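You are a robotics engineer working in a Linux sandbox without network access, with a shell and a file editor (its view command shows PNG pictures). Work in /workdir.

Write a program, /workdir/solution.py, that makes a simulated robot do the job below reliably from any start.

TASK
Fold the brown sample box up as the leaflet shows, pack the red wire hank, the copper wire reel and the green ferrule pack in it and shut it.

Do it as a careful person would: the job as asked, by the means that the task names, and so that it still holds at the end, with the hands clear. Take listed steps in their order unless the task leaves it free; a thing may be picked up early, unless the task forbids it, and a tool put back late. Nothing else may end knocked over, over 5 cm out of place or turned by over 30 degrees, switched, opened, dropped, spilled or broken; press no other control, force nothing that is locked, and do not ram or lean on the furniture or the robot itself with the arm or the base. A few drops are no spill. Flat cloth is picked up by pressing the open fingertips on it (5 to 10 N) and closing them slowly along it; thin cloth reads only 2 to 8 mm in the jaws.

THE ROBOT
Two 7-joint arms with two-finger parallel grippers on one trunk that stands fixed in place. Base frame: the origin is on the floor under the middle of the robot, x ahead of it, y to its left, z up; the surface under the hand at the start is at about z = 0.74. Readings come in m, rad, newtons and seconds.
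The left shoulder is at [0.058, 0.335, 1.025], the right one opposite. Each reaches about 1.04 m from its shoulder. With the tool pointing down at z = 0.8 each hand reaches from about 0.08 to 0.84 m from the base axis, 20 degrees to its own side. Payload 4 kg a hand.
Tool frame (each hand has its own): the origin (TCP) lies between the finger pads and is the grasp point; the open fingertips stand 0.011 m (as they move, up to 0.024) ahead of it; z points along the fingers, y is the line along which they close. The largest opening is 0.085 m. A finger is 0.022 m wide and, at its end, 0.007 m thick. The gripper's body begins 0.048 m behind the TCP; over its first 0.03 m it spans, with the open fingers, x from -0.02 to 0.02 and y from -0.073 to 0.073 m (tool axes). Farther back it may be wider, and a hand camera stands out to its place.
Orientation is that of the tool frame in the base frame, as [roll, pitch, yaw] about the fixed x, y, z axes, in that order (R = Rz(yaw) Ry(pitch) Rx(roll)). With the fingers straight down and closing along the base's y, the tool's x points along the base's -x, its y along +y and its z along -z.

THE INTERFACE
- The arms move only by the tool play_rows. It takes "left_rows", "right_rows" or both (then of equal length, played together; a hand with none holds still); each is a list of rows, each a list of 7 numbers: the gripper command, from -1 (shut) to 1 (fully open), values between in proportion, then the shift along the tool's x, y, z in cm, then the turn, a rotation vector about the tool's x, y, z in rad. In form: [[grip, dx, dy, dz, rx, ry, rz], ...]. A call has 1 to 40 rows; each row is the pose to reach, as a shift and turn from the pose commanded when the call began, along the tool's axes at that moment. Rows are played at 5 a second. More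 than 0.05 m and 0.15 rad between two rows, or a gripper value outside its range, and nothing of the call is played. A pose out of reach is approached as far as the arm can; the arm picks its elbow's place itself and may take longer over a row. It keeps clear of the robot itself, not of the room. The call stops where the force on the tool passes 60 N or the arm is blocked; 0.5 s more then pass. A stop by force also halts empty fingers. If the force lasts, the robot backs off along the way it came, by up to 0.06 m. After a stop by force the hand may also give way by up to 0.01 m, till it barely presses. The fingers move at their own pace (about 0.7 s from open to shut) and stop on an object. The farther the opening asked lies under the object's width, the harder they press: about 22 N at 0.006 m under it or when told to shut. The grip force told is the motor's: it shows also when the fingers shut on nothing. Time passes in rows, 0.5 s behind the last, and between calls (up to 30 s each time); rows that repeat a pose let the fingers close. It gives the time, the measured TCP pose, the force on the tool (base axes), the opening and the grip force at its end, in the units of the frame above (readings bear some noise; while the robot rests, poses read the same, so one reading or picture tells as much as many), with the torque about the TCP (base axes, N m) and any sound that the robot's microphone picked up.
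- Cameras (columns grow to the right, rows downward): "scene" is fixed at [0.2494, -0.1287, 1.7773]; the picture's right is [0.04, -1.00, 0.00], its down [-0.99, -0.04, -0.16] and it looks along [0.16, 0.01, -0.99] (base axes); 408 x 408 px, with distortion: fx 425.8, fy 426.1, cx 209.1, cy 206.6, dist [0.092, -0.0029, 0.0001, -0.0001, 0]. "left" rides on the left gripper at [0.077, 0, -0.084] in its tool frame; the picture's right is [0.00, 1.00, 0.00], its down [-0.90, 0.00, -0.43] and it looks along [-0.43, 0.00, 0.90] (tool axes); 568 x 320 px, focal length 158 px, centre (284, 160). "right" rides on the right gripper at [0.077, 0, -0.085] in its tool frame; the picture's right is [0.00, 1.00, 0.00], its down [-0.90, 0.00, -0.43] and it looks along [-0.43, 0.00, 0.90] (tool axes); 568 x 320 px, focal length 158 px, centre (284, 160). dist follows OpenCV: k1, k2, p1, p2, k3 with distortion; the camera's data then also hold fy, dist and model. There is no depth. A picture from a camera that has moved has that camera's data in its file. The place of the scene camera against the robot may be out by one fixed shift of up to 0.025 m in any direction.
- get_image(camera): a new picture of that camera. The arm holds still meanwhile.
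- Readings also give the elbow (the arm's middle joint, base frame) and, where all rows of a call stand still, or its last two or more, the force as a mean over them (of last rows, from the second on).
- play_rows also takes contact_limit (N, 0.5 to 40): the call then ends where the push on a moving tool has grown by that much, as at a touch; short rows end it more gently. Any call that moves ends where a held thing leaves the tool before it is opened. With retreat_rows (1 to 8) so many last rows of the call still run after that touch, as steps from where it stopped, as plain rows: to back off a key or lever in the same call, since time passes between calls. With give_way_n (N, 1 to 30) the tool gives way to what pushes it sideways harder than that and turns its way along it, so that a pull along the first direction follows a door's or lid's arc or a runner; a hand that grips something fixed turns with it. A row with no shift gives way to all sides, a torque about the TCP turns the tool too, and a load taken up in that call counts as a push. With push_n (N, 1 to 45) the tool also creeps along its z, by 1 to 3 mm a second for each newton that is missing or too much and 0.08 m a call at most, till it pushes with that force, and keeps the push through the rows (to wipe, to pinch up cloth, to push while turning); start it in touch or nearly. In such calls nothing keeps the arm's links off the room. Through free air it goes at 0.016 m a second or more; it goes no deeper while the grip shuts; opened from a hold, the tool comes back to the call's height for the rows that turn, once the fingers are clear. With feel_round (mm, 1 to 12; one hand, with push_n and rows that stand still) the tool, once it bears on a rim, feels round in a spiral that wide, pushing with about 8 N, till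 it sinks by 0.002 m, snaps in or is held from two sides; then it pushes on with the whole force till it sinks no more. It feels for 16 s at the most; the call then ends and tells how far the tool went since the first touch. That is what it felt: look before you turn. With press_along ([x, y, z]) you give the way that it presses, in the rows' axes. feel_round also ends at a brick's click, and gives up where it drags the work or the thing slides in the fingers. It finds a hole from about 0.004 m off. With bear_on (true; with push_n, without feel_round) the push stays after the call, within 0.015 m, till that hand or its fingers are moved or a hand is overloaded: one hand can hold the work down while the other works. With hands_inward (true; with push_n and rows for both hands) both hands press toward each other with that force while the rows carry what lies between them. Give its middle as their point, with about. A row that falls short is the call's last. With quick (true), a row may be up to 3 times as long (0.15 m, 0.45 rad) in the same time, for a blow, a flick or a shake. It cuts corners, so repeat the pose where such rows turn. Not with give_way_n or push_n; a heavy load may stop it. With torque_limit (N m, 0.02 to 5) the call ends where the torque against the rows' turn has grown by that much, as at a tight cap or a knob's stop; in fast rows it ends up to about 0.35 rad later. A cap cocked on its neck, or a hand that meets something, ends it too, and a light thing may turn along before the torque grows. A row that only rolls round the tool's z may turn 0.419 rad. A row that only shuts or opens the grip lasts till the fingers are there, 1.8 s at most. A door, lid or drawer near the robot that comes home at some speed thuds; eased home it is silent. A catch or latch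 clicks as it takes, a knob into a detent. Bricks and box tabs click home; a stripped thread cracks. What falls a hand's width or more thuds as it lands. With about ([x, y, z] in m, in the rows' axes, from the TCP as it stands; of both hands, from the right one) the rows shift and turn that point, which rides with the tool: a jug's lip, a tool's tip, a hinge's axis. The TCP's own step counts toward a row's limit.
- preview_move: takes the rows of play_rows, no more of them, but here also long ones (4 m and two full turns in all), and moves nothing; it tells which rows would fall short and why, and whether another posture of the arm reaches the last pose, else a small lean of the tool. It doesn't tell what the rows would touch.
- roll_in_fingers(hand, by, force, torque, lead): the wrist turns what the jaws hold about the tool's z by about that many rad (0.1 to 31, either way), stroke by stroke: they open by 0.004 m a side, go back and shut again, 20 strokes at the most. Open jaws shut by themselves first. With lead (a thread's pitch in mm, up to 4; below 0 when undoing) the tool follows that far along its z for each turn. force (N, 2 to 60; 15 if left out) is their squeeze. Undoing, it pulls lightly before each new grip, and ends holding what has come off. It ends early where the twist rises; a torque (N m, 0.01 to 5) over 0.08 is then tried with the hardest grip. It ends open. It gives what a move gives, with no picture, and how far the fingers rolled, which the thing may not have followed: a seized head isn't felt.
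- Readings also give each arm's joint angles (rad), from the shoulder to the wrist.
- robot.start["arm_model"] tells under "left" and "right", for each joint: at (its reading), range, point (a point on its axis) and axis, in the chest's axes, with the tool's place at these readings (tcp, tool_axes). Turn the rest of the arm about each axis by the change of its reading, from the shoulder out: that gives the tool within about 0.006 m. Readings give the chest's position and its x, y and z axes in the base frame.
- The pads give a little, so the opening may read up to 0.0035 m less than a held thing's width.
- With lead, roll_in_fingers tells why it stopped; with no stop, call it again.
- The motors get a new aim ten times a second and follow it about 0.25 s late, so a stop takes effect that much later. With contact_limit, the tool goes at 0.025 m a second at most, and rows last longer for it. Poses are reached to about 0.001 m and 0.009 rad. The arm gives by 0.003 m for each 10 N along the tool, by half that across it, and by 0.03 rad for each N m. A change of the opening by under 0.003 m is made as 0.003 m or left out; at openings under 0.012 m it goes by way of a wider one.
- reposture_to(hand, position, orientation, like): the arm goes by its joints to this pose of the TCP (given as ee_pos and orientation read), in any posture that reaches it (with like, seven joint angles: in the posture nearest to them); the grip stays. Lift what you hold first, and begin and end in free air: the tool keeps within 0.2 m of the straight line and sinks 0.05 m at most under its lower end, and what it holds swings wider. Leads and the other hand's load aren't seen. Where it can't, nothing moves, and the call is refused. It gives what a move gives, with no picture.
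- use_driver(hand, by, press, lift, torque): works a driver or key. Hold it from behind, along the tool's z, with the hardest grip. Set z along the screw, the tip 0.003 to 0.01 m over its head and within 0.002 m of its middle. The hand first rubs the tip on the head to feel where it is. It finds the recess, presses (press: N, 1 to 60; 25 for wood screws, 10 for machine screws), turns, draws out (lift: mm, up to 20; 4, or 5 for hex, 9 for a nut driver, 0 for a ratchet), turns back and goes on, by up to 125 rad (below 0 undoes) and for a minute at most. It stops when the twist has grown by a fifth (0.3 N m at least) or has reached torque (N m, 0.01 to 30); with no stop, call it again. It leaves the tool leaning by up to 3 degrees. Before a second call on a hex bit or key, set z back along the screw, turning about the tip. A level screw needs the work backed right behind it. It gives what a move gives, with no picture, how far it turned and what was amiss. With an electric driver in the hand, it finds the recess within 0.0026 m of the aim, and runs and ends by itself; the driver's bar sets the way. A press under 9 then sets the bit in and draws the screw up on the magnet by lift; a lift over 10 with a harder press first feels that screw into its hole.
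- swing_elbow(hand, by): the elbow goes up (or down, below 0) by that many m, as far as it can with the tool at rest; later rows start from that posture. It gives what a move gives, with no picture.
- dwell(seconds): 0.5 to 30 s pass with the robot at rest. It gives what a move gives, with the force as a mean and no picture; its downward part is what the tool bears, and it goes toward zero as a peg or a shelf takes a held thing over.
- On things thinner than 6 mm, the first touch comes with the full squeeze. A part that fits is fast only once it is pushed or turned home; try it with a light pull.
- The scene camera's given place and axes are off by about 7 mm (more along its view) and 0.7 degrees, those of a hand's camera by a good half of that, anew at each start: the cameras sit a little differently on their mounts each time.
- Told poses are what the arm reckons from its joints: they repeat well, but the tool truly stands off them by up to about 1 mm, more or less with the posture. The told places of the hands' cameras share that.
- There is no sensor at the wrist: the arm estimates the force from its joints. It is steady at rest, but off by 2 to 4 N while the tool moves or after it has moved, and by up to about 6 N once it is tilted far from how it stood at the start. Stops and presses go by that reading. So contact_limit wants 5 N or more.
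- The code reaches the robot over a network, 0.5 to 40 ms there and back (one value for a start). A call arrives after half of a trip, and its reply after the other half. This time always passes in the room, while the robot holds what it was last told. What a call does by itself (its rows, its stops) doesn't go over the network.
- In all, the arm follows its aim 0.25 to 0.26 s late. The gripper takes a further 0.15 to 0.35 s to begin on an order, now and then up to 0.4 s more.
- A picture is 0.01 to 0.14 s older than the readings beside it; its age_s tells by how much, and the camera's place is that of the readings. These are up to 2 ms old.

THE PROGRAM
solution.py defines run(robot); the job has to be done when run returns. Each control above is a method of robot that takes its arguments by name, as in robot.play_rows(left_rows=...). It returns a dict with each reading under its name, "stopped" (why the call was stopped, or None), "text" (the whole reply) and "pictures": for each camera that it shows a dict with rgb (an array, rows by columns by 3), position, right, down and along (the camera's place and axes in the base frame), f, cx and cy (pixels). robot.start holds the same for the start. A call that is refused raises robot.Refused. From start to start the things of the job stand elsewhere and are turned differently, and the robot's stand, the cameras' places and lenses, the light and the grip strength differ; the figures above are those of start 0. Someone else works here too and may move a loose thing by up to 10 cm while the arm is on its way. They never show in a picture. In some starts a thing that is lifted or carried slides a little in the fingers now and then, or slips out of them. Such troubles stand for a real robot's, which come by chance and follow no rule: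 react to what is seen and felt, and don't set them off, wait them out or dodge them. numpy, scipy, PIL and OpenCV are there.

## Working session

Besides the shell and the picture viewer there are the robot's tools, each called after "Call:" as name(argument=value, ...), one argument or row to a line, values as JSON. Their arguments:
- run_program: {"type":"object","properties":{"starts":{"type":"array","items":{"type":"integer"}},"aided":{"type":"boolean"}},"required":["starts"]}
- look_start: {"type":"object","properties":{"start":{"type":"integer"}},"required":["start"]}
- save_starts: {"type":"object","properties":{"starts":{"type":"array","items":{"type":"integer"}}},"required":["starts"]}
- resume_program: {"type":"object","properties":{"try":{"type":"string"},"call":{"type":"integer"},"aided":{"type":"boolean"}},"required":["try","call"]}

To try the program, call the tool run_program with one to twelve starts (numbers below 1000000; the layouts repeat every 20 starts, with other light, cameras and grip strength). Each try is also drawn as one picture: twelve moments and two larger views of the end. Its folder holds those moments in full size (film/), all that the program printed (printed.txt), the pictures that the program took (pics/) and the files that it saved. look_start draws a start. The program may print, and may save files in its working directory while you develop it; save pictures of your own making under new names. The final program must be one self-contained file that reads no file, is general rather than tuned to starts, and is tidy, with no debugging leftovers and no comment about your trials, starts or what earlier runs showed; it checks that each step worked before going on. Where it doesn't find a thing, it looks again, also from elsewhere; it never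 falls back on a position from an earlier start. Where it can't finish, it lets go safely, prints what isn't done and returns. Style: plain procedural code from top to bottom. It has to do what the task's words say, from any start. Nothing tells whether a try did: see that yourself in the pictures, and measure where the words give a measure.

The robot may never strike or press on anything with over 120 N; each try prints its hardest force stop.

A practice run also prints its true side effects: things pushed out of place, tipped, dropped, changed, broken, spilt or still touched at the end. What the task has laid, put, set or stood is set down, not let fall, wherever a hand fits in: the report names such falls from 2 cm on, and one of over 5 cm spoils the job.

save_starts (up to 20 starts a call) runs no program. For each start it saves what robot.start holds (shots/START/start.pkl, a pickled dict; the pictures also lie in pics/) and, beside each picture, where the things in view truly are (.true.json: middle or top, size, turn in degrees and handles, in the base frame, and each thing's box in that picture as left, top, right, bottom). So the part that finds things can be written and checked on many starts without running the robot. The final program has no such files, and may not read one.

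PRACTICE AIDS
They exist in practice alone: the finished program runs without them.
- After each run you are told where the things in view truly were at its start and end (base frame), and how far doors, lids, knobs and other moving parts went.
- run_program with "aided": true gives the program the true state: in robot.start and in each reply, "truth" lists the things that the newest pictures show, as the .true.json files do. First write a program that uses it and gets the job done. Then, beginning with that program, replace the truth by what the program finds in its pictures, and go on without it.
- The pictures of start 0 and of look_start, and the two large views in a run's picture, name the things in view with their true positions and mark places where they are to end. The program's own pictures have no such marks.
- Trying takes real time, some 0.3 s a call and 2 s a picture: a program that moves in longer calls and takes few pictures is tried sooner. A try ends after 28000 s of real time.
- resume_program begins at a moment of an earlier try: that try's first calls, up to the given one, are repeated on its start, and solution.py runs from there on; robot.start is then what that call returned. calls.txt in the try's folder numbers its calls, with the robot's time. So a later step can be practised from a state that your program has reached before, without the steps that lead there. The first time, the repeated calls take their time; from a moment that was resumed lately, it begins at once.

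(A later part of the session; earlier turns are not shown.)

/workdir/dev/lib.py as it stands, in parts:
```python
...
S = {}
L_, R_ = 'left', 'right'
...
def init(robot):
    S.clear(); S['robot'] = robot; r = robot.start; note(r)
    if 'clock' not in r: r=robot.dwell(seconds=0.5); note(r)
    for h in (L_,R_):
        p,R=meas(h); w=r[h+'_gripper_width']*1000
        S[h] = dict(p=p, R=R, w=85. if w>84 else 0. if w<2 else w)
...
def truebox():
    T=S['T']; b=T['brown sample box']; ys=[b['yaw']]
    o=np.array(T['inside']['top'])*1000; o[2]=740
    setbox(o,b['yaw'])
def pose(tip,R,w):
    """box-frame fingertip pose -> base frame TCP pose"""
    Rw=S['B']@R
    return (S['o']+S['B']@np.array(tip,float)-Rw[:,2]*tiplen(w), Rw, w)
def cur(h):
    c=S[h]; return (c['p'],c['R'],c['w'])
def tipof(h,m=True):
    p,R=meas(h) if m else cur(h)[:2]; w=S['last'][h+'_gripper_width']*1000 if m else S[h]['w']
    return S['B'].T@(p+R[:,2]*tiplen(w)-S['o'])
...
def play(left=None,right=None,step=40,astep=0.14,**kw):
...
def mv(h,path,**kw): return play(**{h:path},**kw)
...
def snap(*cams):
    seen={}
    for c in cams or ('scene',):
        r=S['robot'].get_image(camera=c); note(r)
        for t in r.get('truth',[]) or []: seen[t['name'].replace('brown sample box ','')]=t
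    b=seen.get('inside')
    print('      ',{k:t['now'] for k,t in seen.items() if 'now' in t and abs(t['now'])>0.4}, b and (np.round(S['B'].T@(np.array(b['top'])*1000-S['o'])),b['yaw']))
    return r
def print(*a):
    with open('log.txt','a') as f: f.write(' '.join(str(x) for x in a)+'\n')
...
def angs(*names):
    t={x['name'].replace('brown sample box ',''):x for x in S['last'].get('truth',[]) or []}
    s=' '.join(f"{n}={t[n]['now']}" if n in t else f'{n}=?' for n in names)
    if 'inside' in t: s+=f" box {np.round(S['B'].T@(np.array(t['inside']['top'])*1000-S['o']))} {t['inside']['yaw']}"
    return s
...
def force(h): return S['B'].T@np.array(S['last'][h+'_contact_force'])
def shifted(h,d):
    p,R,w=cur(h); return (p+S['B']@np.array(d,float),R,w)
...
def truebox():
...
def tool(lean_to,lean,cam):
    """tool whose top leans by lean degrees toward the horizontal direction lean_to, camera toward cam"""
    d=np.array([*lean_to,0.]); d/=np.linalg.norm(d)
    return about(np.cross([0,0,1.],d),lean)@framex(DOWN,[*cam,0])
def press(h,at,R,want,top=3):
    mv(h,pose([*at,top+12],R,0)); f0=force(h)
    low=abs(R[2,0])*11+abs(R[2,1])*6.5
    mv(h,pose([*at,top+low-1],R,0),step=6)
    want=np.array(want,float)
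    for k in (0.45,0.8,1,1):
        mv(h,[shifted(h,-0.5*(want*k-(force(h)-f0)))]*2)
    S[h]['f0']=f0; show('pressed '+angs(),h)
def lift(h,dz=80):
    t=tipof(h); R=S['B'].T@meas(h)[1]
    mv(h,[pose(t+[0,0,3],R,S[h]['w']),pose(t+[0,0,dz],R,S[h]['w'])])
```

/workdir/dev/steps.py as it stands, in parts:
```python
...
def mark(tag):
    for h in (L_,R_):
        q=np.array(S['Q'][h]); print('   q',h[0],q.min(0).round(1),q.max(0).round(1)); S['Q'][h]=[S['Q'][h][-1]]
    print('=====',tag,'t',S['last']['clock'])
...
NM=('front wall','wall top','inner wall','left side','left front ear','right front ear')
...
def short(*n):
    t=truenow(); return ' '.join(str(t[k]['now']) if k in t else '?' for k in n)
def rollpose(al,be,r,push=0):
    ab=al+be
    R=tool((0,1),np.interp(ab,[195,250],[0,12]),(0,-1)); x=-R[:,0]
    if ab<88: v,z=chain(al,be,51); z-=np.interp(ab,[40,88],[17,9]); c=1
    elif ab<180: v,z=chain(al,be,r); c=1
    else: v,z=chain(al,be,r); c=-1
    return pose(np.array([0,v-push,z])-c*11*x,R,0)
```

```bash
cd /workdir; ls; ls runs; cat dev/lib.py; cat dev/steps.py; cat dev/e7.py; cat lg pv
```

```text
dev
fit.py
geo.py
geo2.py
lg
m0.png
m1.png
pics
pv
runs
shots
solution.py
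start0
tab.py
tab2.py
top.py
v.png
v2.png
002_start0
003_start10
004_start10
005_start10
006_start10
007_start10
008_start10
009_start10
010_start10
011_start10
012_start10
013_start2
014_start2
015_start2
016_start2
017_start2
018_start2
019_start2
020_start2
021_start2
022_start2
023_start2
024_start2
025_start2
import numpy as np, cv2
from scipy.spatial.transform import Rotation as Rot

S = {}
L_, R_ = 'left', 'right'
rad = np.radians
def rot(rpy): return Rot.from_euler('xyz', rpy).as_matrix()
def about(axis, deg):
    axis=np.array(axis,float); return Rot.from_rotvec(axis/np.linalg.norm(axis)*rad(deg)).as_matrix()
def tiplen(w):
    ry = 37 - (85.4 - w)/2
    return 11 + np.sqrt(57.5**2 - ry**2) - 44
def frame(z,y):
    z=np.array(z,float); z/=np.linalg.norm(z); y=np.array(y,float); y-=z*(y@z); y/=np.linalg.norm(y)
    return np.array([np.cross(y,z),y,z]).T
def framex(z,x):
    z=np.array(z,float); z/=np.linalg.norm(z); x=np.array(x,float); x-=z*(x@z); x/=np.linalg.norm(x)
    return np.array([x,np.cross(z,x),z]).T
def note(r):
    if 'clock' in r:
        S['last'] = r
        for h in (L_,R_): S.setdefault('Q',{}).setdefault(h,[]).append(r[h+'_joint angles'])
    for t in r.get('truth',[]) or []:
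        S.setdefault('T',{})[t['name'].replace('brown sample box ','')]=t
def meas(h):
    r=S['last']; return np.array(r[h+'_ee_pos'])*1000, rot(r[h+'_orientation'])
def init(robot):
    S.clear(); S['robot'] = robot; r = robot.start; note(r)
    if 'clock' not in r: r=robot.dwell(seconds=0.5); note(r)
    for h in (L_,R_):
        p,R=meas(h); w=r[h+'_gripper_width']*1000
        S[h] = dict(p=p, R=R, w=85. if w>84 else 0. if w<2 else w)
def setbox(o,yaw):
    S['o']=np.array(o,float); S['B']=about([0,0,1],yaw)
def truebox():
    T=S['T']; b=T['brown sample box']; ys=[b['yaw']]
    o=np.array(T['inside']['top'])*1000; o[2]=740
    setbox(o,b['yaw'])
def pose(tip,R,w):
    """box-frame fingertip pose -> base frame TCP pose"""
    Rw=S['B']@R
    return (S['o']+S['B']@np.array(tip,float)-Rw[:,2]*tiplen(w), Rw, w)
def cur(h):
    c=S[h]; return (c['p'],c['R'],c['w'])
def tipof(h,m=True):
    p,R=meas(h) if m else cur(h)[:2]; w=S['last'][h+'_gripper_width']*1000 if m else S[h]['w']
    return S['B'].T@(p+R[:,2]*tiplen(w)-S['o'])
MID={L_:-30.,R_:30.}
D0=np.diag([1.,-1,-1])
def split(h,R):
    ax=np.cross([0,0,-1.],R[:,2]); s=np.linalg.norm(ax)
    sw=ax/s*np.arctan2(s,-R[2,2]) if s>1e-9 else np.zeros(3)
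    x=Rot.from_rotvec(-sw).apply(R[:,0])
    phi=(np.degrees(np.arctan2(x[1],x[0]))-MID[h]+180)%360-180+MID[h]
    return sw,phi
def lerp(h,a,b,t):
    (s0,f0),(s1,f1)=split(h,a[1]),split(h,b[1])
    R=Rot.from_rotvec(s0+(s1-s0)*t).as_matrix()@about([0,0,1],f0+(f1-f0)*t)@D0
    return (a[0]+(b[0]-a[0])*t, R, a[2]+(b[2]-a[2])*t)
def turn(h,a,b):
    (s0,f0),(s1,f1)=split(h,a[1]),split(h,b[1])
    return np.hypot(np.linalg.norm(s1-s0),rad(f1-f0))*1.0+0.3*min(np.linalg.norm(s1-s0),abs(rad(f1-f0)))
def play(left=None,right=None,step=40,astep=0.14,**kw):
    paths={h:(p if isinstance(p,list) else [p]) for h,p in ((L_,left),(R_,right)) if p is not None}
    n=max(len(p) for p in paths.values())
    for h in paths: paths[h]=[cur(h)]+paths[h]+[paths[h][-1]]*(n-len(paths[h]))
    dense={h:[] for h in paths}
    for i in range(n):
        k=1
        for h,p in paths.items():
            k=max(k,np.ceil(np.linalg.norm(p[i+1][0]-p[i][0])/step),np.ceil(turn(h,p[i],p[i+1])/astep))
        for h,p in paths.items():
            dense[h]+=[lerp(h,p[i],p[i+1],j/k) for j in range(1,int(k)+1)]
    m=len(next(iter(dense.values()))); i=0
    while i<m:
        n=min(40,m-i)
        for h,d in dense.items():
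            tot=np.cumsum([turn(h,x,y) for x,y in zip([cur(h)]+d[i:i+n],d[i:i+n])]); n=min(n,max(1,int((tot<2.6).sum())))
        args={}
        for h,d in dense.items():
            p0,R0,_=cur(h)
            args[h+'_rows']=[[float(x) for x in (np.clip(w/42.5-1,-1,1),*(R0.T@(p-p0)/10),*Rot.from_matrix(R0.T@R).as_rotvec())] for p,R,w in d[i:i+n]]
        r=S['robot'].play_rows(**args,**kw); note(r)
        ex=[l for l in r['text'].split('\n') if not l.startswith(('clock','left_','right_','chest','right joints','left joints','stops so far'))]
        if ex: print('   TEXT',[e[:150] for e in ex])
        bad=r['stopped'] or any('short' in l or 'out of reach' in l for l in ex)
        for h,d in dense.items():
            p,R,w=d[i+n-1]; S[h].update(p=p,R=R,w=w)
            if bad or 'push_n' in kw: S[h]['p'],S[h]['R']=meas(h)
        if r['stopped']: break
        if bad: break
        i+=n
    return r
def mv(h,path,**kw): return play(**{h:path},**kw)
def show(tag,*hs):
    r=S['last']; s=f"{tag} t={r['clock']}"
    for h in hs:
        s+=f" | {h[0]} tip {np.round(tipof(h),1)} cmd {np.round(tipof(h,False),1)} F {np.round(S['B'].T@r[h+'_contact_force'],1)} w {r[h+'_gripper_width']*1000:.1f}"
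    print(s)
def snap(*cams):
    seen={}
    for c in cams or ('scene',):
        r=S['robot'].get_image(camera=c); note(r)
        for t in r.get('truth',[]) or []: seen[t['name'].replace('brown sample box ','')]=t
    b=seen.get('inside')
    print('      ',{k:t['now'] for k,t in seen.items() if 'now' in t and abs(t['now'])>0.4}, b and (np.round(S['B'].T@(np.array(b['top'])*1000-S['o'])),b['yaw']))
    return r
def print(*a):
    with open('log.txt','a') as f: f.write(' '.join(str(x) for x in a)+'\n')
np.set_printoptions(suppress=True,linewidth=200)
def angs(*names):
    t={x['name'].replace('brown sample box ',''):x for x in S['last'].get('truth',[]) or []}
    s=' '.join(f"{n}={t[n]['now']}" if n in t else f'{n}=?' for n in names)
    if 'inside' in t: s+=f" box {np.round(S['B'].T@(np.array(t['inside']['top'])*1000-S['o']))} {t['inside']['yaw']}"
    return s
def fing(pt,R,w,side):
    """pose with the inner tip edge of one finger (side=+1: at tool +y) at pt"""
    return pose(np.array(pt,float)-side*R[:,1]*w/2,R,w)
def force(h): return S['B'].T@np.array(S['last'][h+'_contact_force'])
def shifted(h,d):
    p,R,w=cur(h); return (p+S['B']@np.array(d,float),R,w)
DOWN=np.array([0,0,-1.])
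PIV={'back wall':(0,84.9),'front wall':(0,-88.2),'left side':(-81.5,-1.7),'right side':(81.5,-1.7)}
def truenow():
    return {x['name'].replace('brown sample box ',''):x for x in S['last'].get('truth',[]) or []}
def truebox():
    T=truenow(); A=[];B=[]
    if 'inside' in T: A.append((0,0)); B.append(T['inside']['top'][:2])
    if 'brown sample box' in T: A.append((0,-1.7)); B.append(T['brown sample box']['centre'][:2])
    for k,p in PIV.items():
        if k in T: A.append(p); B.append(T[k]['pivot'][:2])
    A=np.array(A,float);B=np.array(B)*1000; a0,b0=A.mean(0),B.mean(0); H=(A-a0).T@(B-b0)
    a=np.degrees(np.arctan2(H[0,1]-H[1,0],H[0,0]+H[1,1]))
    if len(A)<4: a=T['inside']['yaw']
    o=b0-about([0,0,1],a)[:2,:2]@a0
    setbox([*o,740],a); print('box',o.round(1),round(a,2),len(A))
def tool(lean_to,lean,cam):
    """tool whose top leans by lean degrees toward the horizontal direction lean_to, camera toward cam"""
    d=np.array([*lean_to,0.]); d/=np.linalg.norm(d)
    return about(np.cross([0,0,1.],d),lean)@framex(DOWN,[*cam,0])
def press(h,at,R,want,top=3):
    mv(h,pose([*at,top+12],R,0)); f0=force(h)
    low=abs(R[2,0])*11+abs(R[2,1])*6.5
    mv(h,pose([*at,top+low-1],R,0),step=6)
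    want=np.array(want,float)
    for k in (0.45,0.8,1,1):
        mv(h,[shifted(h,-0.5*(want*k-(force(h)-f0)))]*2)
    S[h]['f0']=f0; show('pressed '+angs(),h)
def lift(h,dz=80):
    t=tipof(h); R=S['B'].T@meas(h)[1]
    mv(h,[pose(t+[0,0,3],R,S[h]['w']),pose(t+[0,0,dz],R,S[h]['w'])])
UP=np.array([0,0,1.])
def wait(t): note(S['robot'].dwell(seconds=t))
def mark(tag):
    for h in (L_,R_):
        q=np.array(S['Q'][h]); print('   q',h[0],q.min(0).round(1),q.max(0).round(1)); S['Q'][h]=[S['Q'][h][-1]]
    print('=====',tag,'t',S['last']['clock'])
def ready():
    for h,y in ((L_,0.2),(R_,-0.27)):
        r=S['robot'].reposture_to(hand=h,position=[0.42,y,1.03],orientation=[np.pi,0,0],like=[0.35,0.25,0,1.7,0,1.2,-0.35]); note(r)
        S[h]['p'],S[h]['R']=meas(h); print(h,r[h+'_joint angles'],r['stopped'])
def yawof(): return np.degrees(np.arctan2(S['B'][1,0],S['B'][0,0]))%360
def drag(to,yaw):
    at={L_:(0,-115),R_:(0,100)}
    R={L_:tool((0,-1),10,(0,-1)),R_:tool((0,1),10,(0,1))}
    both=lambda z:{h:pose([*at[h],z[h] if isinstance(z,dict) else z],R[h],0) for h in at}
    y0=yawof(); o0=S['o'].copy()
    play(**both(120)); play(**both(12)); f0={h:force(h)[2] for h in at}
    z={h:1. for h in at}
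    for i in range(3):
        play(**{h:[p]*2 for h,p in both(z).items()},step=6)
        z={h:z[h]-0.4*(12-(force(h)[2]-f0[h])) for h in at}
    path={h:[] for h in at}
    n=int(max(np.linalg.norm(o0[:2]-to)/10,abs(yaw-y0)/3))+1
    for t in np.linspace(0,1,n+1)[1:]:
        setbox(o0+(np.array([*to,740])-o0)*t,y0+(yaw-y0)*t)
        for h,p in both(z).items(): path[h].append(p)
    play(**path); show('dragged '+angs(),L_,R_); play(**both(10),step=6); play(**both(120))
def edge_lift(h,H,n,L,cam,names,holder,W=60,push=10,top=60):
    H=np.array([*H,0.]); n=np.array([*n,0.])
    Rr=tool(n[:2],4,cam); sd=np.sign(Rr[:,1]@n)
    F=lambda r,z,w=W: fing(H+n*r+UP*z,Rr,w,sd)
    hh,at,Rh=holder
    play(**{hh:pose([*at,90],Rh,0),h:F(L+7,90)}); mv(h,F(L+7,8))
    mv(h,F(L+7,-5),step=2,contact_limit=6)
    z=(tipof(h)+sd*Rr[:,1]*W/2)[2]-1.5
    press(hh,at,Rh,(0,0,33))
    mv(h,F(L,z))
    play(**{hh:[shifted(hh,n*k) for k in (2,4,5)],h:[F(L-push*k/3,z) for k in (1,2,3)]}); show('push '+angs(*names),h)
    def arc(a0,a,r): return [F(r*np.cos(rad(b)),z*max(0,1-b/20)+2*min(1,b/10)+r*np.sin(rad(b))) for b in np.linspace(a0,a,int(abs(a-a0)/4)+2)[1:]]
    mv(h,arc(0,top,L-push)); show('top '+angs(*names),h)
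    mv(h,arc(top,24,L-push)[1::2]); mv(h,[F(L+7,22),F(L+7,3)],step=6); print('out '+angs(*names))
    return F
def crease(h,H,n,L,cam,name,top,holder):
    F=edge_lift(h,H,n,L,cam,[name],holder)
    def arc2(b):
        t=rad(b); r=L-2
        if b<86: return F(r*np.cos(t)+1.5*np.sin(t),1.5+r*np.sin(t)-1.5*np.cos(t)-14)
        r=L-15
        return F(r*np.cos(t)+1.5*np.sin(t),1.5+r*np.sin(t)-1.5*np.cos(t))
    mv(h,[arc2(b) for b in np.linspace(30,top,20)])
    wait(8); show('held '+angs(name),h)
    mv(h,[arc2(b) for b in np.linspace(top,70,9)[1:]]+[F(L*0.4,110)]); lift(holder[0]); print('end '+angs(name))
def sides():
    hold=(L_,(0,-35),tool((0,-1),30,(0,-1)))
    for s,nm in ((1,'right side'),(-1,'left side')):
        crease(R_,(s*81.5,25),(s,0),53.2,(0,1),nm,TOP[s],hold); snap('right'); truebox()
def ears(e,top=152):
    """e=-1 front, +1 back"""
    h,hh=(L_,R_) if e<0 else (R_,L_)
    Rh=tool((0,-e),15,(0,-e)); R=tool((0,e),0,(0,e)); v0=-84.9 if e<0 else 81.5; Z=20
    for s in (1,-1):
        nm=('right' if s>0 else 'left'); names=(nm+' side',nm+(' front' if e<0 else ' back')+' ear')
        P=lambda a,b,z=Z: pose([s*(81.5-a),v0-e*b,z],R,0)
        G=lambda z,w: pose([s*81.5,-e*30-e*(z-28)*0.27,z],Rh,w)
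        def arc(th,r=44):
            t=rad(th); a=r*np.sin(t)-1.5*np.cos(t); b=-r*np.cos(t)-1.5*np.sin(t)
            return P(a-6.5*np.clip(np.cos(t)*4,-1,1),b-11*np.clip(th/25,-1,1))
        play(**{h:P(-48,-14,100),hh:G(100,36)}); play(**{h:P(-48,-14),hh:G(28,36)}); mv(hh,[G(28,0)]*4); show('grip '+angs(*names),hh)
        mv(h,[arc(t) for t in np.linspace(-50,top,20)[1:]])
        wait(8); print('held',angs(*names))
        mv(h,[arc(t) for t in np.linspace(top,75,8)[1:]]); p=tipof(h,False); mv(hh,[G(28,36)]*3)
        play(**{h:pose([p[0],p[1],100],R,0),hh:G(100,36)}); print('rest',angs(*names))
    snap(h)
def chain(al,be,r):
    """point on the outer face of the inner wall, r from its hinge"""
    d=lambda a:np.array([-np.cos(rad(a)),np.sin(rad(a))])
    return np.array([-88.2,1.5])+53.2*d(al)+6.7*d(al+be/2)+r*d(al+be)+1.5*d(al+be-90)
NM=('front wall','wall top','inner wall','left side','left front ear','right front ear')
def front1():
    hold=(R_,(0,20),tool((0,1),18,(0,1)))
    edge_lift(L_,(0,-145),(0,-1),54.3,(-1,0),NM[:3],hold,push=8)
def front2(W=70):
    R=tool((0,-1),0,(-1,0)); sd=np.sign(R[1,1])
    def A(al,be,r=40,w=W):
        v,z=chain(al,be,r); ab=al+be
        if ab<88: v,z=chain(al,be,50); z-=12
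        return fing([0,v-6.5*np.clip((185-ab)/10,0,1),z],R,w,sd)
    mv(L_,[fing([0,-215,70],R,60,sd),fing([0,-215,70],R,W,sd),fing([0,-215,8],R,W,sd)])
    a0=np.array([0,20.])
    for a in ((8,32),(30,35),(50,40),(70,50),(85,65),(90,80),(90,95),(90,110),(90,125)):
        mv(L_,[A(*x) for x in np.linspace(a0,a,5)[1:]]); show(f'{a} '+angs(*NM),L_); a0=np.array(a)
    snap('left')
    for be in (135,150,165,175,180):
        v,z=chain(90,be,40); w=v+89.7
        mv(L_,[fing([0,v,z],R,w,sd)]*3); show(f'{be} '+angs(*NM),L_)
    mv(L_,[fing([0,v-2,z],R,w-4,sd)]*3); show(f'pinch '+angs(*NM),L_)
    snap('left'); mv(L_,[pose([0,-85,z],R,40)]*3); show(f'open '+angs(*NM),L_); mv(L_,pose([0,-85,120],R,40)); lift(R_,120); snap('left','scene')
def short(*n):
    t=truenow(); return ' '.join(str(t[k]['now']) if k in t else '?' for k in n)
def rollpose(al,be,r,push=0):
    ab=al+be
    R=tool((0,1),np.interp(ab,[195,250],[0,12]),(0,-1)); x=-R[:,0]
    if ab<88: v,z=chain(al,be,51); z-=np.interp(ab,[40,88],[17,9]); c=1
    elif ab<180: v,z=chain(al,be,r); c=1
    else: v,z=chain(al,be,r); c=-1
    return pose(np.array([0,v-push,z])-c*11*x,R,0)
def run(robot):
    init(robot); truebox()
    R=tool((0,-1),0,(0,-1))
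    mv(L_,[pose([0,-240,70],S['B'].T@cur(L_)[1],60),pose([0,-220,70],R,0),pose([0,-220,70],R,0),pose([0,-220,4],R,0)])
    mv(L_,[rollpose(*a) for a in ((0,23,0),(2,32,0),(6,38,0),(12,44,0),(20,48,0),(30,52,0),(42,55,42),(54,58,42),(64,60,42),(70,64,44),(76,72,46),(82,82,48),(86,92,50))])
    for a in ((89,98,30),(90,110,31),(90,120,31),(90,130,31),(90,140,31),(90,150,31),(90,160,31),(90,160,36),(90,160,42),(90,165,42)):
        mv(L_,[rollpose(*a)]*2,step=10); print(a,short(*NM),force(L_).round(1))
        if np.linalg.norm(force(L_))>35: break
    mark('rolled')
    for k in range(12):
        play(left=[shifted(L_,[0,-2.5,0.6])]*2,right=[shifted(R_,[0,1.2,0])]*2); print(k,short(*NM),force(L_).round(1),tipof(L_).round(1),force(R_).round(1),angs())
        if np.linalg.norm(force(L_))>35: break
    snap('left'); mv(L_,[shifted(L_,[0,25,0]),shifted(L_,[0,25,60]),shifted(L_,[0,-20,110])]); print(angs(*NM)); lift(R_,120); snap('left')
#!/bin/bash
d=$(ls -d /workdir/runs/* | tail -${1:-1} | head -1); echo $d; find $d -name log.txt | xargs cat | grep -v 'TEXT \["stopped in row .*as was asked' | sed 's/  */ /g;s/front wall/fw/g;s/wall top/wt/g;s/inner wall/iw/g;s/left /L/g;s/right /R/g;s/front ear/fe/g;s/back ear/be/g;s/back wall/bw/g;s/lid wing/wing/g;s/lid flap/flap/g'
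for t in $(find $d -name log.txt | xargs grep '^=====' | awk '{print $NF}'); do grep " $t s " $d/calls.txt | tail -1; done
#!/usr/bin/env python3
import sys,glob,cv2,numpy as np,os
a=sys.argv[1:]
d=sorted(glob.glob('/workdir/runs/*'))[-1]
if a and a[0].startswith('r='): d=glob.glob('/workdir/runs/'+a.pop(0)[2:]+'*')[0]
sc=1.0
if a and a[0].startswith('s='): sc=float(a.pop(0)[2:])
fs=sorted(f for f in glob.glob(d+'/pics/*.png') if not os.path.basename(f).startswith('000'))
if a:
    sel=[]
    for x in a:
        if ':' in x: i,j=x.split(':'); sel+=fs[int(i) if i else None:int(j) if j else None]
        else: sel.append(fs[int(x)])
    fs=sel
ims=[]
for f in fs:
    im=cv2.imread(f); s=320/im.shape[0]*sc; im=cv2.resize(im,None,fx=s,fy=s,interpolation=cv2.INTER_CUBIC)
    cv2.putText(im,os.path.basename(f)[:-4],(3,14),0,0.5,(0,255,255),1); ims.append(im)
W=1720; rows=[[]]
for im in ims:
    if rows[-1] and sum(i.shape[1] for i in rows[-1])+im.shape[1]>W: rows.append([])
    rows[-1].append(im)
rows=[np.hstack([i[:int(320*sc)] for i in r]) for r in rows]; w=max(r.shape[1] for r in rows)
cv2.imwrite('/workdir/v.png',np.vstack([np.pad(r,((0,0),(0,w-r.shape[1]),(0,0))) for r in rows])); print(d,[os.path.basename(f) for f in fs])
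```

View /workdir/start0/pics/000_scene.png

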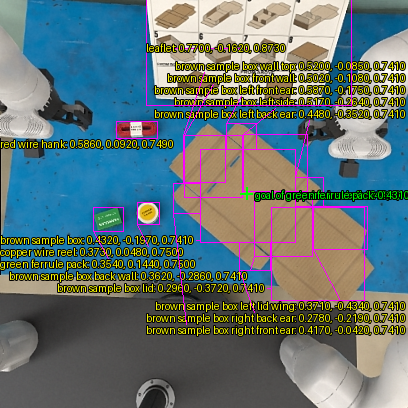

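```bash
cd /workdir; ./lg; ./pv s=1.5; cat dev/e8.py; cat dev/e5.py; python3 -c "
import json
d=json.load(open('shots/2/pics/000_scene.true.json')) if True else 0
print(json.dumps(d)[:3000])"; ls shots/2/pics
```

```text
/workdir/runs/025_start2
box [425.6 -62.2] 177.62 6
(89, 98, 30) 90.6 57.9 34.3 89.1 93.0 92.8 [-0.9 -1.9 2.8]
(90, 110, 31) 90.6 70.0 33.7 89.1 93.0 92.8 [ 0.4 -0.8 2.3]
(90, 120, 31) 89.1 77.6 33.0 89.1 93.0 92.8 [ 0.3 -4. 5.8]
(90, 130, 31) 85.9 87.7 32.5 89.6 89.3 91.8 [-1.1 -5.4 6.5]
(90, 140, 31) 86.1 86.9 37.0 89.7 89.4 91.2 [-0.2 -6.6 14.7]
(90, 150, 31) 86.6 85.5 45.7 89.7 89.4 90.1 [-0. -6.2 17.2]
(90, 160, 31) 87.7 85.9 59.4 89.7 89.5 89.5 [-0.3 -5.7 15.8]
(90, 160, 36) 88.4 90.2 60.9 89.7 89.5 89.5 [ -0.2 -12.2 19.2]
(90, 160, 42) 88.7 94.7 59.3 89.7 89.5 89.6 [ 0.1 -15.7 22.5]
(90, 165, 42) 88.8 96.9 61.4 90.0 89.5 89.6 [ -0.2 -13. 21.3]
 q l [ 0.4 0.7 -0.1 1.5 -0.4 0.5 -2.1] [ 1. 0.8 0.4 2. 0. 0.9 -0.5]
 q r [ 0.2 0.7 -0.2 2.1 -0.7 0.3 -1.4] [ 0.3 0.7 -0.1 2.1 -0.7 0.3 -1.3]
===== rolled t 230.1
0 88.9 97.0 62.7 90.0 89.5 89.6 [-2.9 -8.9 17.3] [ -4.9 -60.1 24.2] [ 3.6 11.1 30.6] box [-0. -0. 3.] 178.0
1 88.9 96.9 62.8 90.0 89.5 89.6 [-2.7 -5.9 16.4] [ -4.9 -60.1 23.9] [ 3.4 8.8 29.9] box [-0. -0. 3.] 178.0
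2 88.9 96.8 63.0 90.0 89.5 89.6 [-2.9 -1.7 14.4] [ -4.9 -60.2 23.9] [ 2.4 6.9 29.5] box [-0. -0. 3.] 178.0
3 88.9 96.6 63.3 90.0 89.5 89.6 [-4.9 3.1 11.5] [ -4.9 -60.3 23.9] [ 2.7 4.1 29.4] box [-0. -0. 3.] 178.0
4 88.9 96.5 63.5 90.0 89.5 89.6 [-4.9 6.5 10.6] [ -4.9 -60.4 23.9] [ 2.6 1.4 29.1] box [-0. -0. 3.] 178.0
5 88.9 96.1 64.0 90.0 89.5 89.6 [-6.7 11. 7.6] [ -4.9 -60.6 23.9] [ 1.8 -0.6 28.7] box [-0. -0. 3.] 178.0
6 88.9 95.6 64.7 90.0 89.5 89.6 [-6.8 14.6 4.9] [ -4.4 -61. 24. ] [ 1.9 -3.8 28.4] box [-0. -1. 3.] 178.0
7 88.9 94.9 65.7 90.0 89.5 89.6 [-6.8 17.9 4.7] [ -4.2 -61.8 24. ] [ 1.8 -6.8 28.1] box [ 1. -1. 3.] 178.0
8 88.9 94.4 66.4 89.9 89.5 89.6 [-3.4 17.6 10.2] [ -2.3 -64.9 25.8] [ 0.4 -9. 27.2] box [ 1. -3. 3.] 178.0
9 88.9 94.1 66.8 89.9 89.5 89.6 [-5.8 21.3 2.7] [ -2.2 -65. 25.8] [ 0.7 -10.6 29.4] box [ 1. -3. 3.] 178.0
10 88.9 93.9 67.2 89.9 89.5 89.6 [-5. 24.2 3.3] [ -1.7 -65.7 26.1] [ 1.1 -14.2 28.7] box [ 2. -4. 3.] 178.0
11 88.9 93.5 67.7 89.9 89.5 89.6 [-4.5 26.5 1.4] [ -1.4 -66.5 26.2] [ 1.1 -16.2 28.7] box [ 2. -5. 3.] 178.0
 {'iw': 67.7, 'wt': 93.5, 'fw': 88.9, 'Lfe': 89.5, 'Rfe': 89.6, 'Rbe': 94.5, 'Lbe': 90.6, 'Rside': 90.8, 'Lside': 89.9} (array([ 2., -5., 3.]), 178.0)
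fw=50.4 wt=56.2 iw=38.0 Lside=89.9 Lfe=89.2 Rfe=89.5 box [ 2. -4. 3.] 178.0
 {'iw': 38.0, 'wt': 56.2, 'Rbe': 94.5, 'Lbe': 90.6, 'fw': 50.3, 'Lfe': 89.2, 'Rside': 90.8, 'Lside': 89.9, 'Rfe': 89.5} (array([ 3., -3., 3.]), 178.0)
109 230.1 s play_rows
/workdir/runs/025_start2 ['154_left.png', '157_left.png']
TOP={1:167,-1:171}
def run(robot):
    init(robot); truebox()
    sides(); mark('sides')
    ears(1); truebox(); mark('back ears')
    ears(-1); truebox(); mark('front ears')
    front1(); mark('front1')
def run(robot):
    init(robot); truebox(); ready(); mark('ready')
    drag(np.array([430,-50]),180); snap('scene'); truebox(); mark('dragged')
    sides(); mark('sides')
    ears(1); truebox(); mark('back ears')
    ears(-1); truebox(); mark('front ears')
    front1(); mark('front1'); front2(); mark('front2')
{"time_s": 0.0, "things": [{"name": "brown sample box", "centre": [0.397, -0.123, 0.741], "size": [0.163, 0.173, 0.003], "yaw": 167.0, "tilt": 0, "foot_top_z": [0.74, 0.743], "box": [191, 132, 268, 204]}, {"name": "red wire hank", "centre": [0.341, 0.248, 0.749], "size": [0.103, 0.039, 0.018], "yaw": -125.0, "tilt": 0, "foot_top_z": [0.74, 0.758], "box": [121, 254, 159, 269]}, {"name": "brown sample box inside", "top": [0.396, -0.125, 0.743], "size": [0.136, 0.136], "yaw": 167.0}, {"name": "copper wire reel", "centre": [0.562, 0.245, 0.75], "size": [0.052, 0.052, 0.02], "yaw": -82.0, "tilt": 0, "foot_top_z": [0.74, 0.76], "box": [84, 191, 104, 211]}, {"name": "green ferrule pack", "centre": [0.432, 0.335, 0.75], "size": [0.06, 0.04, 0.02], "yaw": 104.0, "tilt": 0, "foot_top_z": [0.74, 0.76], "box": [81, 244, 108, 270]}, {"name": "brown sample box left side", "centre": [0.502, -0.147, 0.741], "moves": "turns", "axis": [-0.22, -0.97, 0.0], "pivot": [0.476, -0.141, 0.741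], "now": -0.0, "shut_open": [90.0, 0.0], "box": [183, 118, 235, 155]}, {"name": "brown sample box front wall", "centre": [0.422, -0.013, 0.741], "moves": "turns", "axis": [0.97, -0.22, 0.0], "pivot": [0.416, -0.039, 0.741], "now": -0.0, "shut_open": [90.0, 0.0], "box": [174, 155, 215, 212]}, {"name": "brown sample box left front ear", "centre": [0.527, -0.038, 0.741], "handles": [[0.522, -0.013, 0.741]], "moves": "turns", "axis": [0.97, -0.22, 0.0], "pivot": [0.521, -0.066, 0.741], "now": -0.0, "shut_open": [90.0, 0.0], "box": [167, 140, 191, 163]}, {"name": "brown sample box wall top", "centre": [0.428, 0.016, 0.741], "moves": "turns", "axis": [0.97, -0.22, 0.0], "pivot": [0.428, 0.013, 0.741], "now": -0.0, "shut_open": [90.0, 0.0], "box": [173, 164, 198, 212]}, {"name": "brown sample box inner wall", "centre": [0.435, 0.045, 0.741], "handles": [[0.439, 0.063, 0.741]], "moves": "turns", "axis": [0.97, -0.22, 0.0], "pivot": [0.429, 0.02, 0.741], "now": -0.0, "shut_open": [90.0, 0.0], "box": [157, 165, 196, 219]}, {"name": "brown sample box right side", "centre": [0.291, -0.099, 0.741], "moves": "turns", "axis": [0.22, 0.97, 0.0], "pivot": [0.317, -0.105, 0.741], "now": -0.0, "shut_open": [90.0, 0.0], "box": [215, 179, 275, 219]}, {"name": "brown sample box back wall", "centre": [0.371, -0.234, 0.741], "moves": "turns", "axis": [-0.97, 0.22, 0.0], "pivot": [0.377, -0.208, 0.741], "now": -0.0, "shut_open": [90.0, 0.0], "box": [243, 123, 284, 178]}, {"name": "brown sample box right front ear", "centre": [0.316, 0.011, 0.741], "handles": [[0.325, 0.032, 0.741]], "moves": "turns", "axis": [0.97, -0.22, 0.0], "pivot": [0.309, -0.018, 0.741], "now": -0.0, "shut_open": [90.0, 0.0], "box": [198, 204, 223, 225]}, {"name": "brown sample box left back ear", "centre": [0.477, -0.257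, 0.741], "handles": [[0.461, -0.277, 0.741]], "moves": "turns", "axis": [-0.97, 0.22, 0.0], "pivot": [0.484, -0.229, 0.741], "now": 0.0, "shut_open": [90.0, 0.0], "box": [237, 111, 258, 126]}, {"name": "brown sample 
000_left.json
000_left.png
000_left.true.json
000_right.json
000_right.png
000_right.true.json
000_scene.json
000_scene.png
000_scene.true.json
```

View /workdir/v.png

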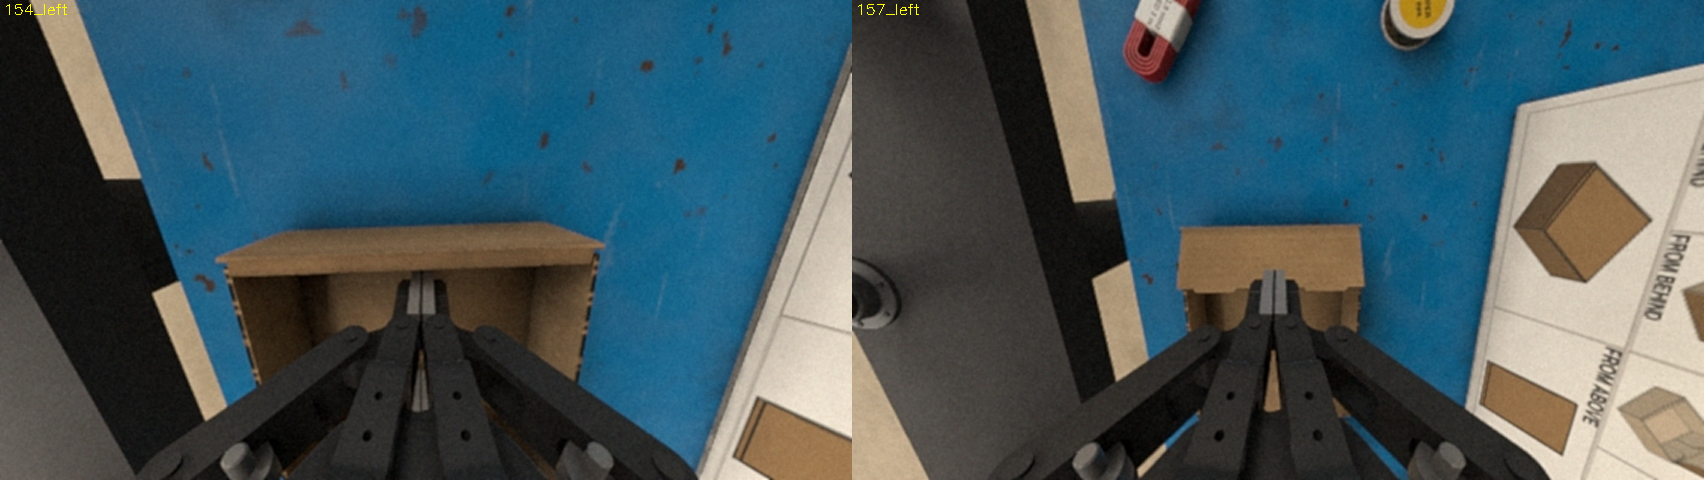

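```bash
cd /workdir; cat > dev/e9.py <<'EOF'
def run(robot):
    init(robot); truebox()
    Rh=tool((0,1),15,(0,1))
    lift(R_,90); mv(R_,pose([0,112,90],Rh,0)); press(R_,(0,112),Rh,(0,0,33))
    R=tool((0,-1),0,(0,-1))
    mv(L_,[pose([0,-240,70],S['B'].T@cur(L_)[1],60),pose([0,-220,70],R,0),pose([0,-220,70],R,0),pose([0,-220,4],R,0)])
    mv(L_,[rollpose(*a) for a in ((0,23,0),(2,32,0),(6,38,0),(12,44,0),(20,48,0),(30,52,0),(42,55,42),(54,58,42),(64,60,42),(70,64,44),(76,72,46),(82,82,52),(86,92,58))])
    for a in ((89,98,44),(90,110,46),(90,120,47),(90,130,47),(90,140,47),(90,150,47),(90,158,47)):
        mv(L_,[rollpose(*a)]*2,step=10); print(a,short(*NM),force(L_).round(1),tipof(L_).round(1))
        if np.linalg.norm(force(L_))>35: break
    mark('rolled')
    for k in range(20):
        r=play(left=[shifted(L_,[0,-2.5,0.3])]*2,right=[shifted(R_,[0,1.5,0])]*2); print(k,short(*NM),force(L_).round(1),tipof(L_).round(1),force(R_).round(1),angs())
        if np.linalg.norm(force(L_))>48 or 'click' in r['text']: break
    snap('left'); mv(L_,[shifted(L_,[0,25,0]),shifted(L_,[0,35,60]),shifted(L_,[0,-20,110])]); print(angs(*NM)); lift(R_,120); snap('left')
EOF
cat dev/lib.py dev/steps.py dev/e9.py > solution.py
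```

```text
(no output)
```

Call:
resume_program(
  try="runs/023_start2",
  call=97,
  aided=true,
)

```text
start 2: the program ran to its end; ended at 258 s after 41 calls; force stops 2, the hardest at 60 N; side effects: none; picture: runs/026_start2/film.png
truly, at the start (base frame, m): brown sample box middle [0.397, -0.123, 0.741], turned 167.0 degrees; red wire hank middle [0.341, 0.248, 0.749], turned -125.0 degrees; brown sample box inside top [0.396, -0.125, 0.743], turned 167.0 degrees; copper wire reel middle [0.562, 0.245, 0.75], turned -82.0 degrees; green ferrule pack middle [0.432, 0.335, 0.75], turned 104.0 degrees; brown sample box left side middle [0.502, -0.147, 0.741], turned to -0.0 degrees (shut 90.0, open 0.0); brown sample box front wall middle [0.422, -0.013, 0.741], turned to -0.0 degrees (shut 90.0, open 0.0); brown sample box left front ear middle [0.527, -0.038, 0.741], turned to -0.0 degrees (shut 90.0, open 0.0); brown sample box wall top middle [0.428, 0.016, 0.741], turned to -0.0 degrees (shut 90.0, open 0.0); brown sample box inner wall middle [0.435, 0.045, 0.741], turned to -0.0 degrees (shut 90.0, open 0.0); brown sample box right side middle [0.291, -0.099, 0.741], turned to -0.0 degrees (shut 90.0, open 0.0); brown sample box back wall middle [0.371, -0.234, 0.741], turned to -0.0 degrees (shut 90.0, open 0.0); brown sample box right front ear middle [0.316, 0.011, 0.741], turned to -0.0 degrees (shut 90.0, open 0.0); brown sample box left back ear middle [0.477, -0.257, 0.741], turned to 0.0 degrees (shut 90.0, open 0.0); brown sample box right back ear middle [0.266, -0.209, 0.741], turned to 0.0 degrees (shut 90.0, open 0.0); leaflet middle [0.767, -0.045, 0.873], turned -90.0 degrees
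truly, at the end (base frame, m): brown sample box middle [0.432, 0.006, 0.742], turned 177.0 degrees; red wire hank middle [0.341, 0.248, 0.749], turned -125.0 degrees; brown sample box inside top [0.432, 0.004, 0.744], turned 177.0 degrees; copper wire reel middle [0.562, 0.245, 0.75], turned -82.0 degrees; green ferrule pack middle [0.432, 0.335, 0.75], turned 104.0 degrees; brown sample box wall top middle [0.436, 0.09, 0.796], turned to 69.7 degrees (shut 90.0, open 0.0); brown sample box inner wall middle [0.436, 0.085, 0.771], turned to 108.5 degrees (shut 90.0, open 0.0); brown sample box right side middle [0.351, 0.01, 0.769], turned to 90.7 degrees (shut 90.0, open 0.0); brown sample box front wall middle [0.436, 0.093, 0.768], turned to 89.8 degrees (shut 90.0, open 0.0); brown sample box left side middle [0.514, 0.002, 0.769], turned to 90.1 degrees (shut 90.0, open 0.0); brown sample box right back ear middle [0.377, -0.073, 0.769], turned to 92.9 degrees (shut 90.0, open 0.0); brown sample box left back ear middle [0.48, -0.08, 0.769], turned to 89.1 degrees (shut 90.0, open 0.0); brown sample box lid middle [0.422, -0.215, 0.742], turned to 2.1 degrees (shut 90.0, open 0.0); brown sample box back wall middle [0.427, -0.107, 0.742], turned to -1.9 degrees (shut 90.0, open 0.0); brown sample box left lid wing middle [0.519, -0.223, 0.743], turned to 1.2 degrees (shut 90.0, open 0.0); brown sample box right lid wing middle [0.324, -0.214, 0.743], turned to 1.0 degrees (shut 90.0, open 0.0)
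truly, parts that move: brown sample box left side turns from 90 (shut) to 0 (open) degrees: -0 at the start, -0 to 90.2 on the way, 90.1 at the end; brown sample box front wall turns from 90 (shut) to 0 (open) degrees: -0 at the start, -0 to 90.6 on the way, 89.8 at the end; brown sample box left front ear turns from 90 (shut) to 0 (open) degrees: -0 at the start, -0 to 93 on the way, 89.6 at the end; brown sample box wall top turns from 90 (shut) to 0 (open) degrees: -0 at the start, -0 to 97.4 on the way, 69.7 at the end; brown sample box inner wall turns from 90 (shut) to 0 (open) degrees: -0 at the start, -0 to 109.7 on the way, 108.5 at the end; brown sample box right side turns from 90 (shut) to 0 (open) degrees: -0 at the start, -0 to 90.8 on the way, 90.7 at the end; brown sample box back wall turns from 90 (shut) to 0 (open) degrees: -0 at the start, -2.6 to 0.7 on the way, -1.9 at the end; brown sample box right front ear turns from 90 (shut) to 0 (open) degrees: -0 at the start, -0 to 92.8 on the way, 89.6 at the end
```

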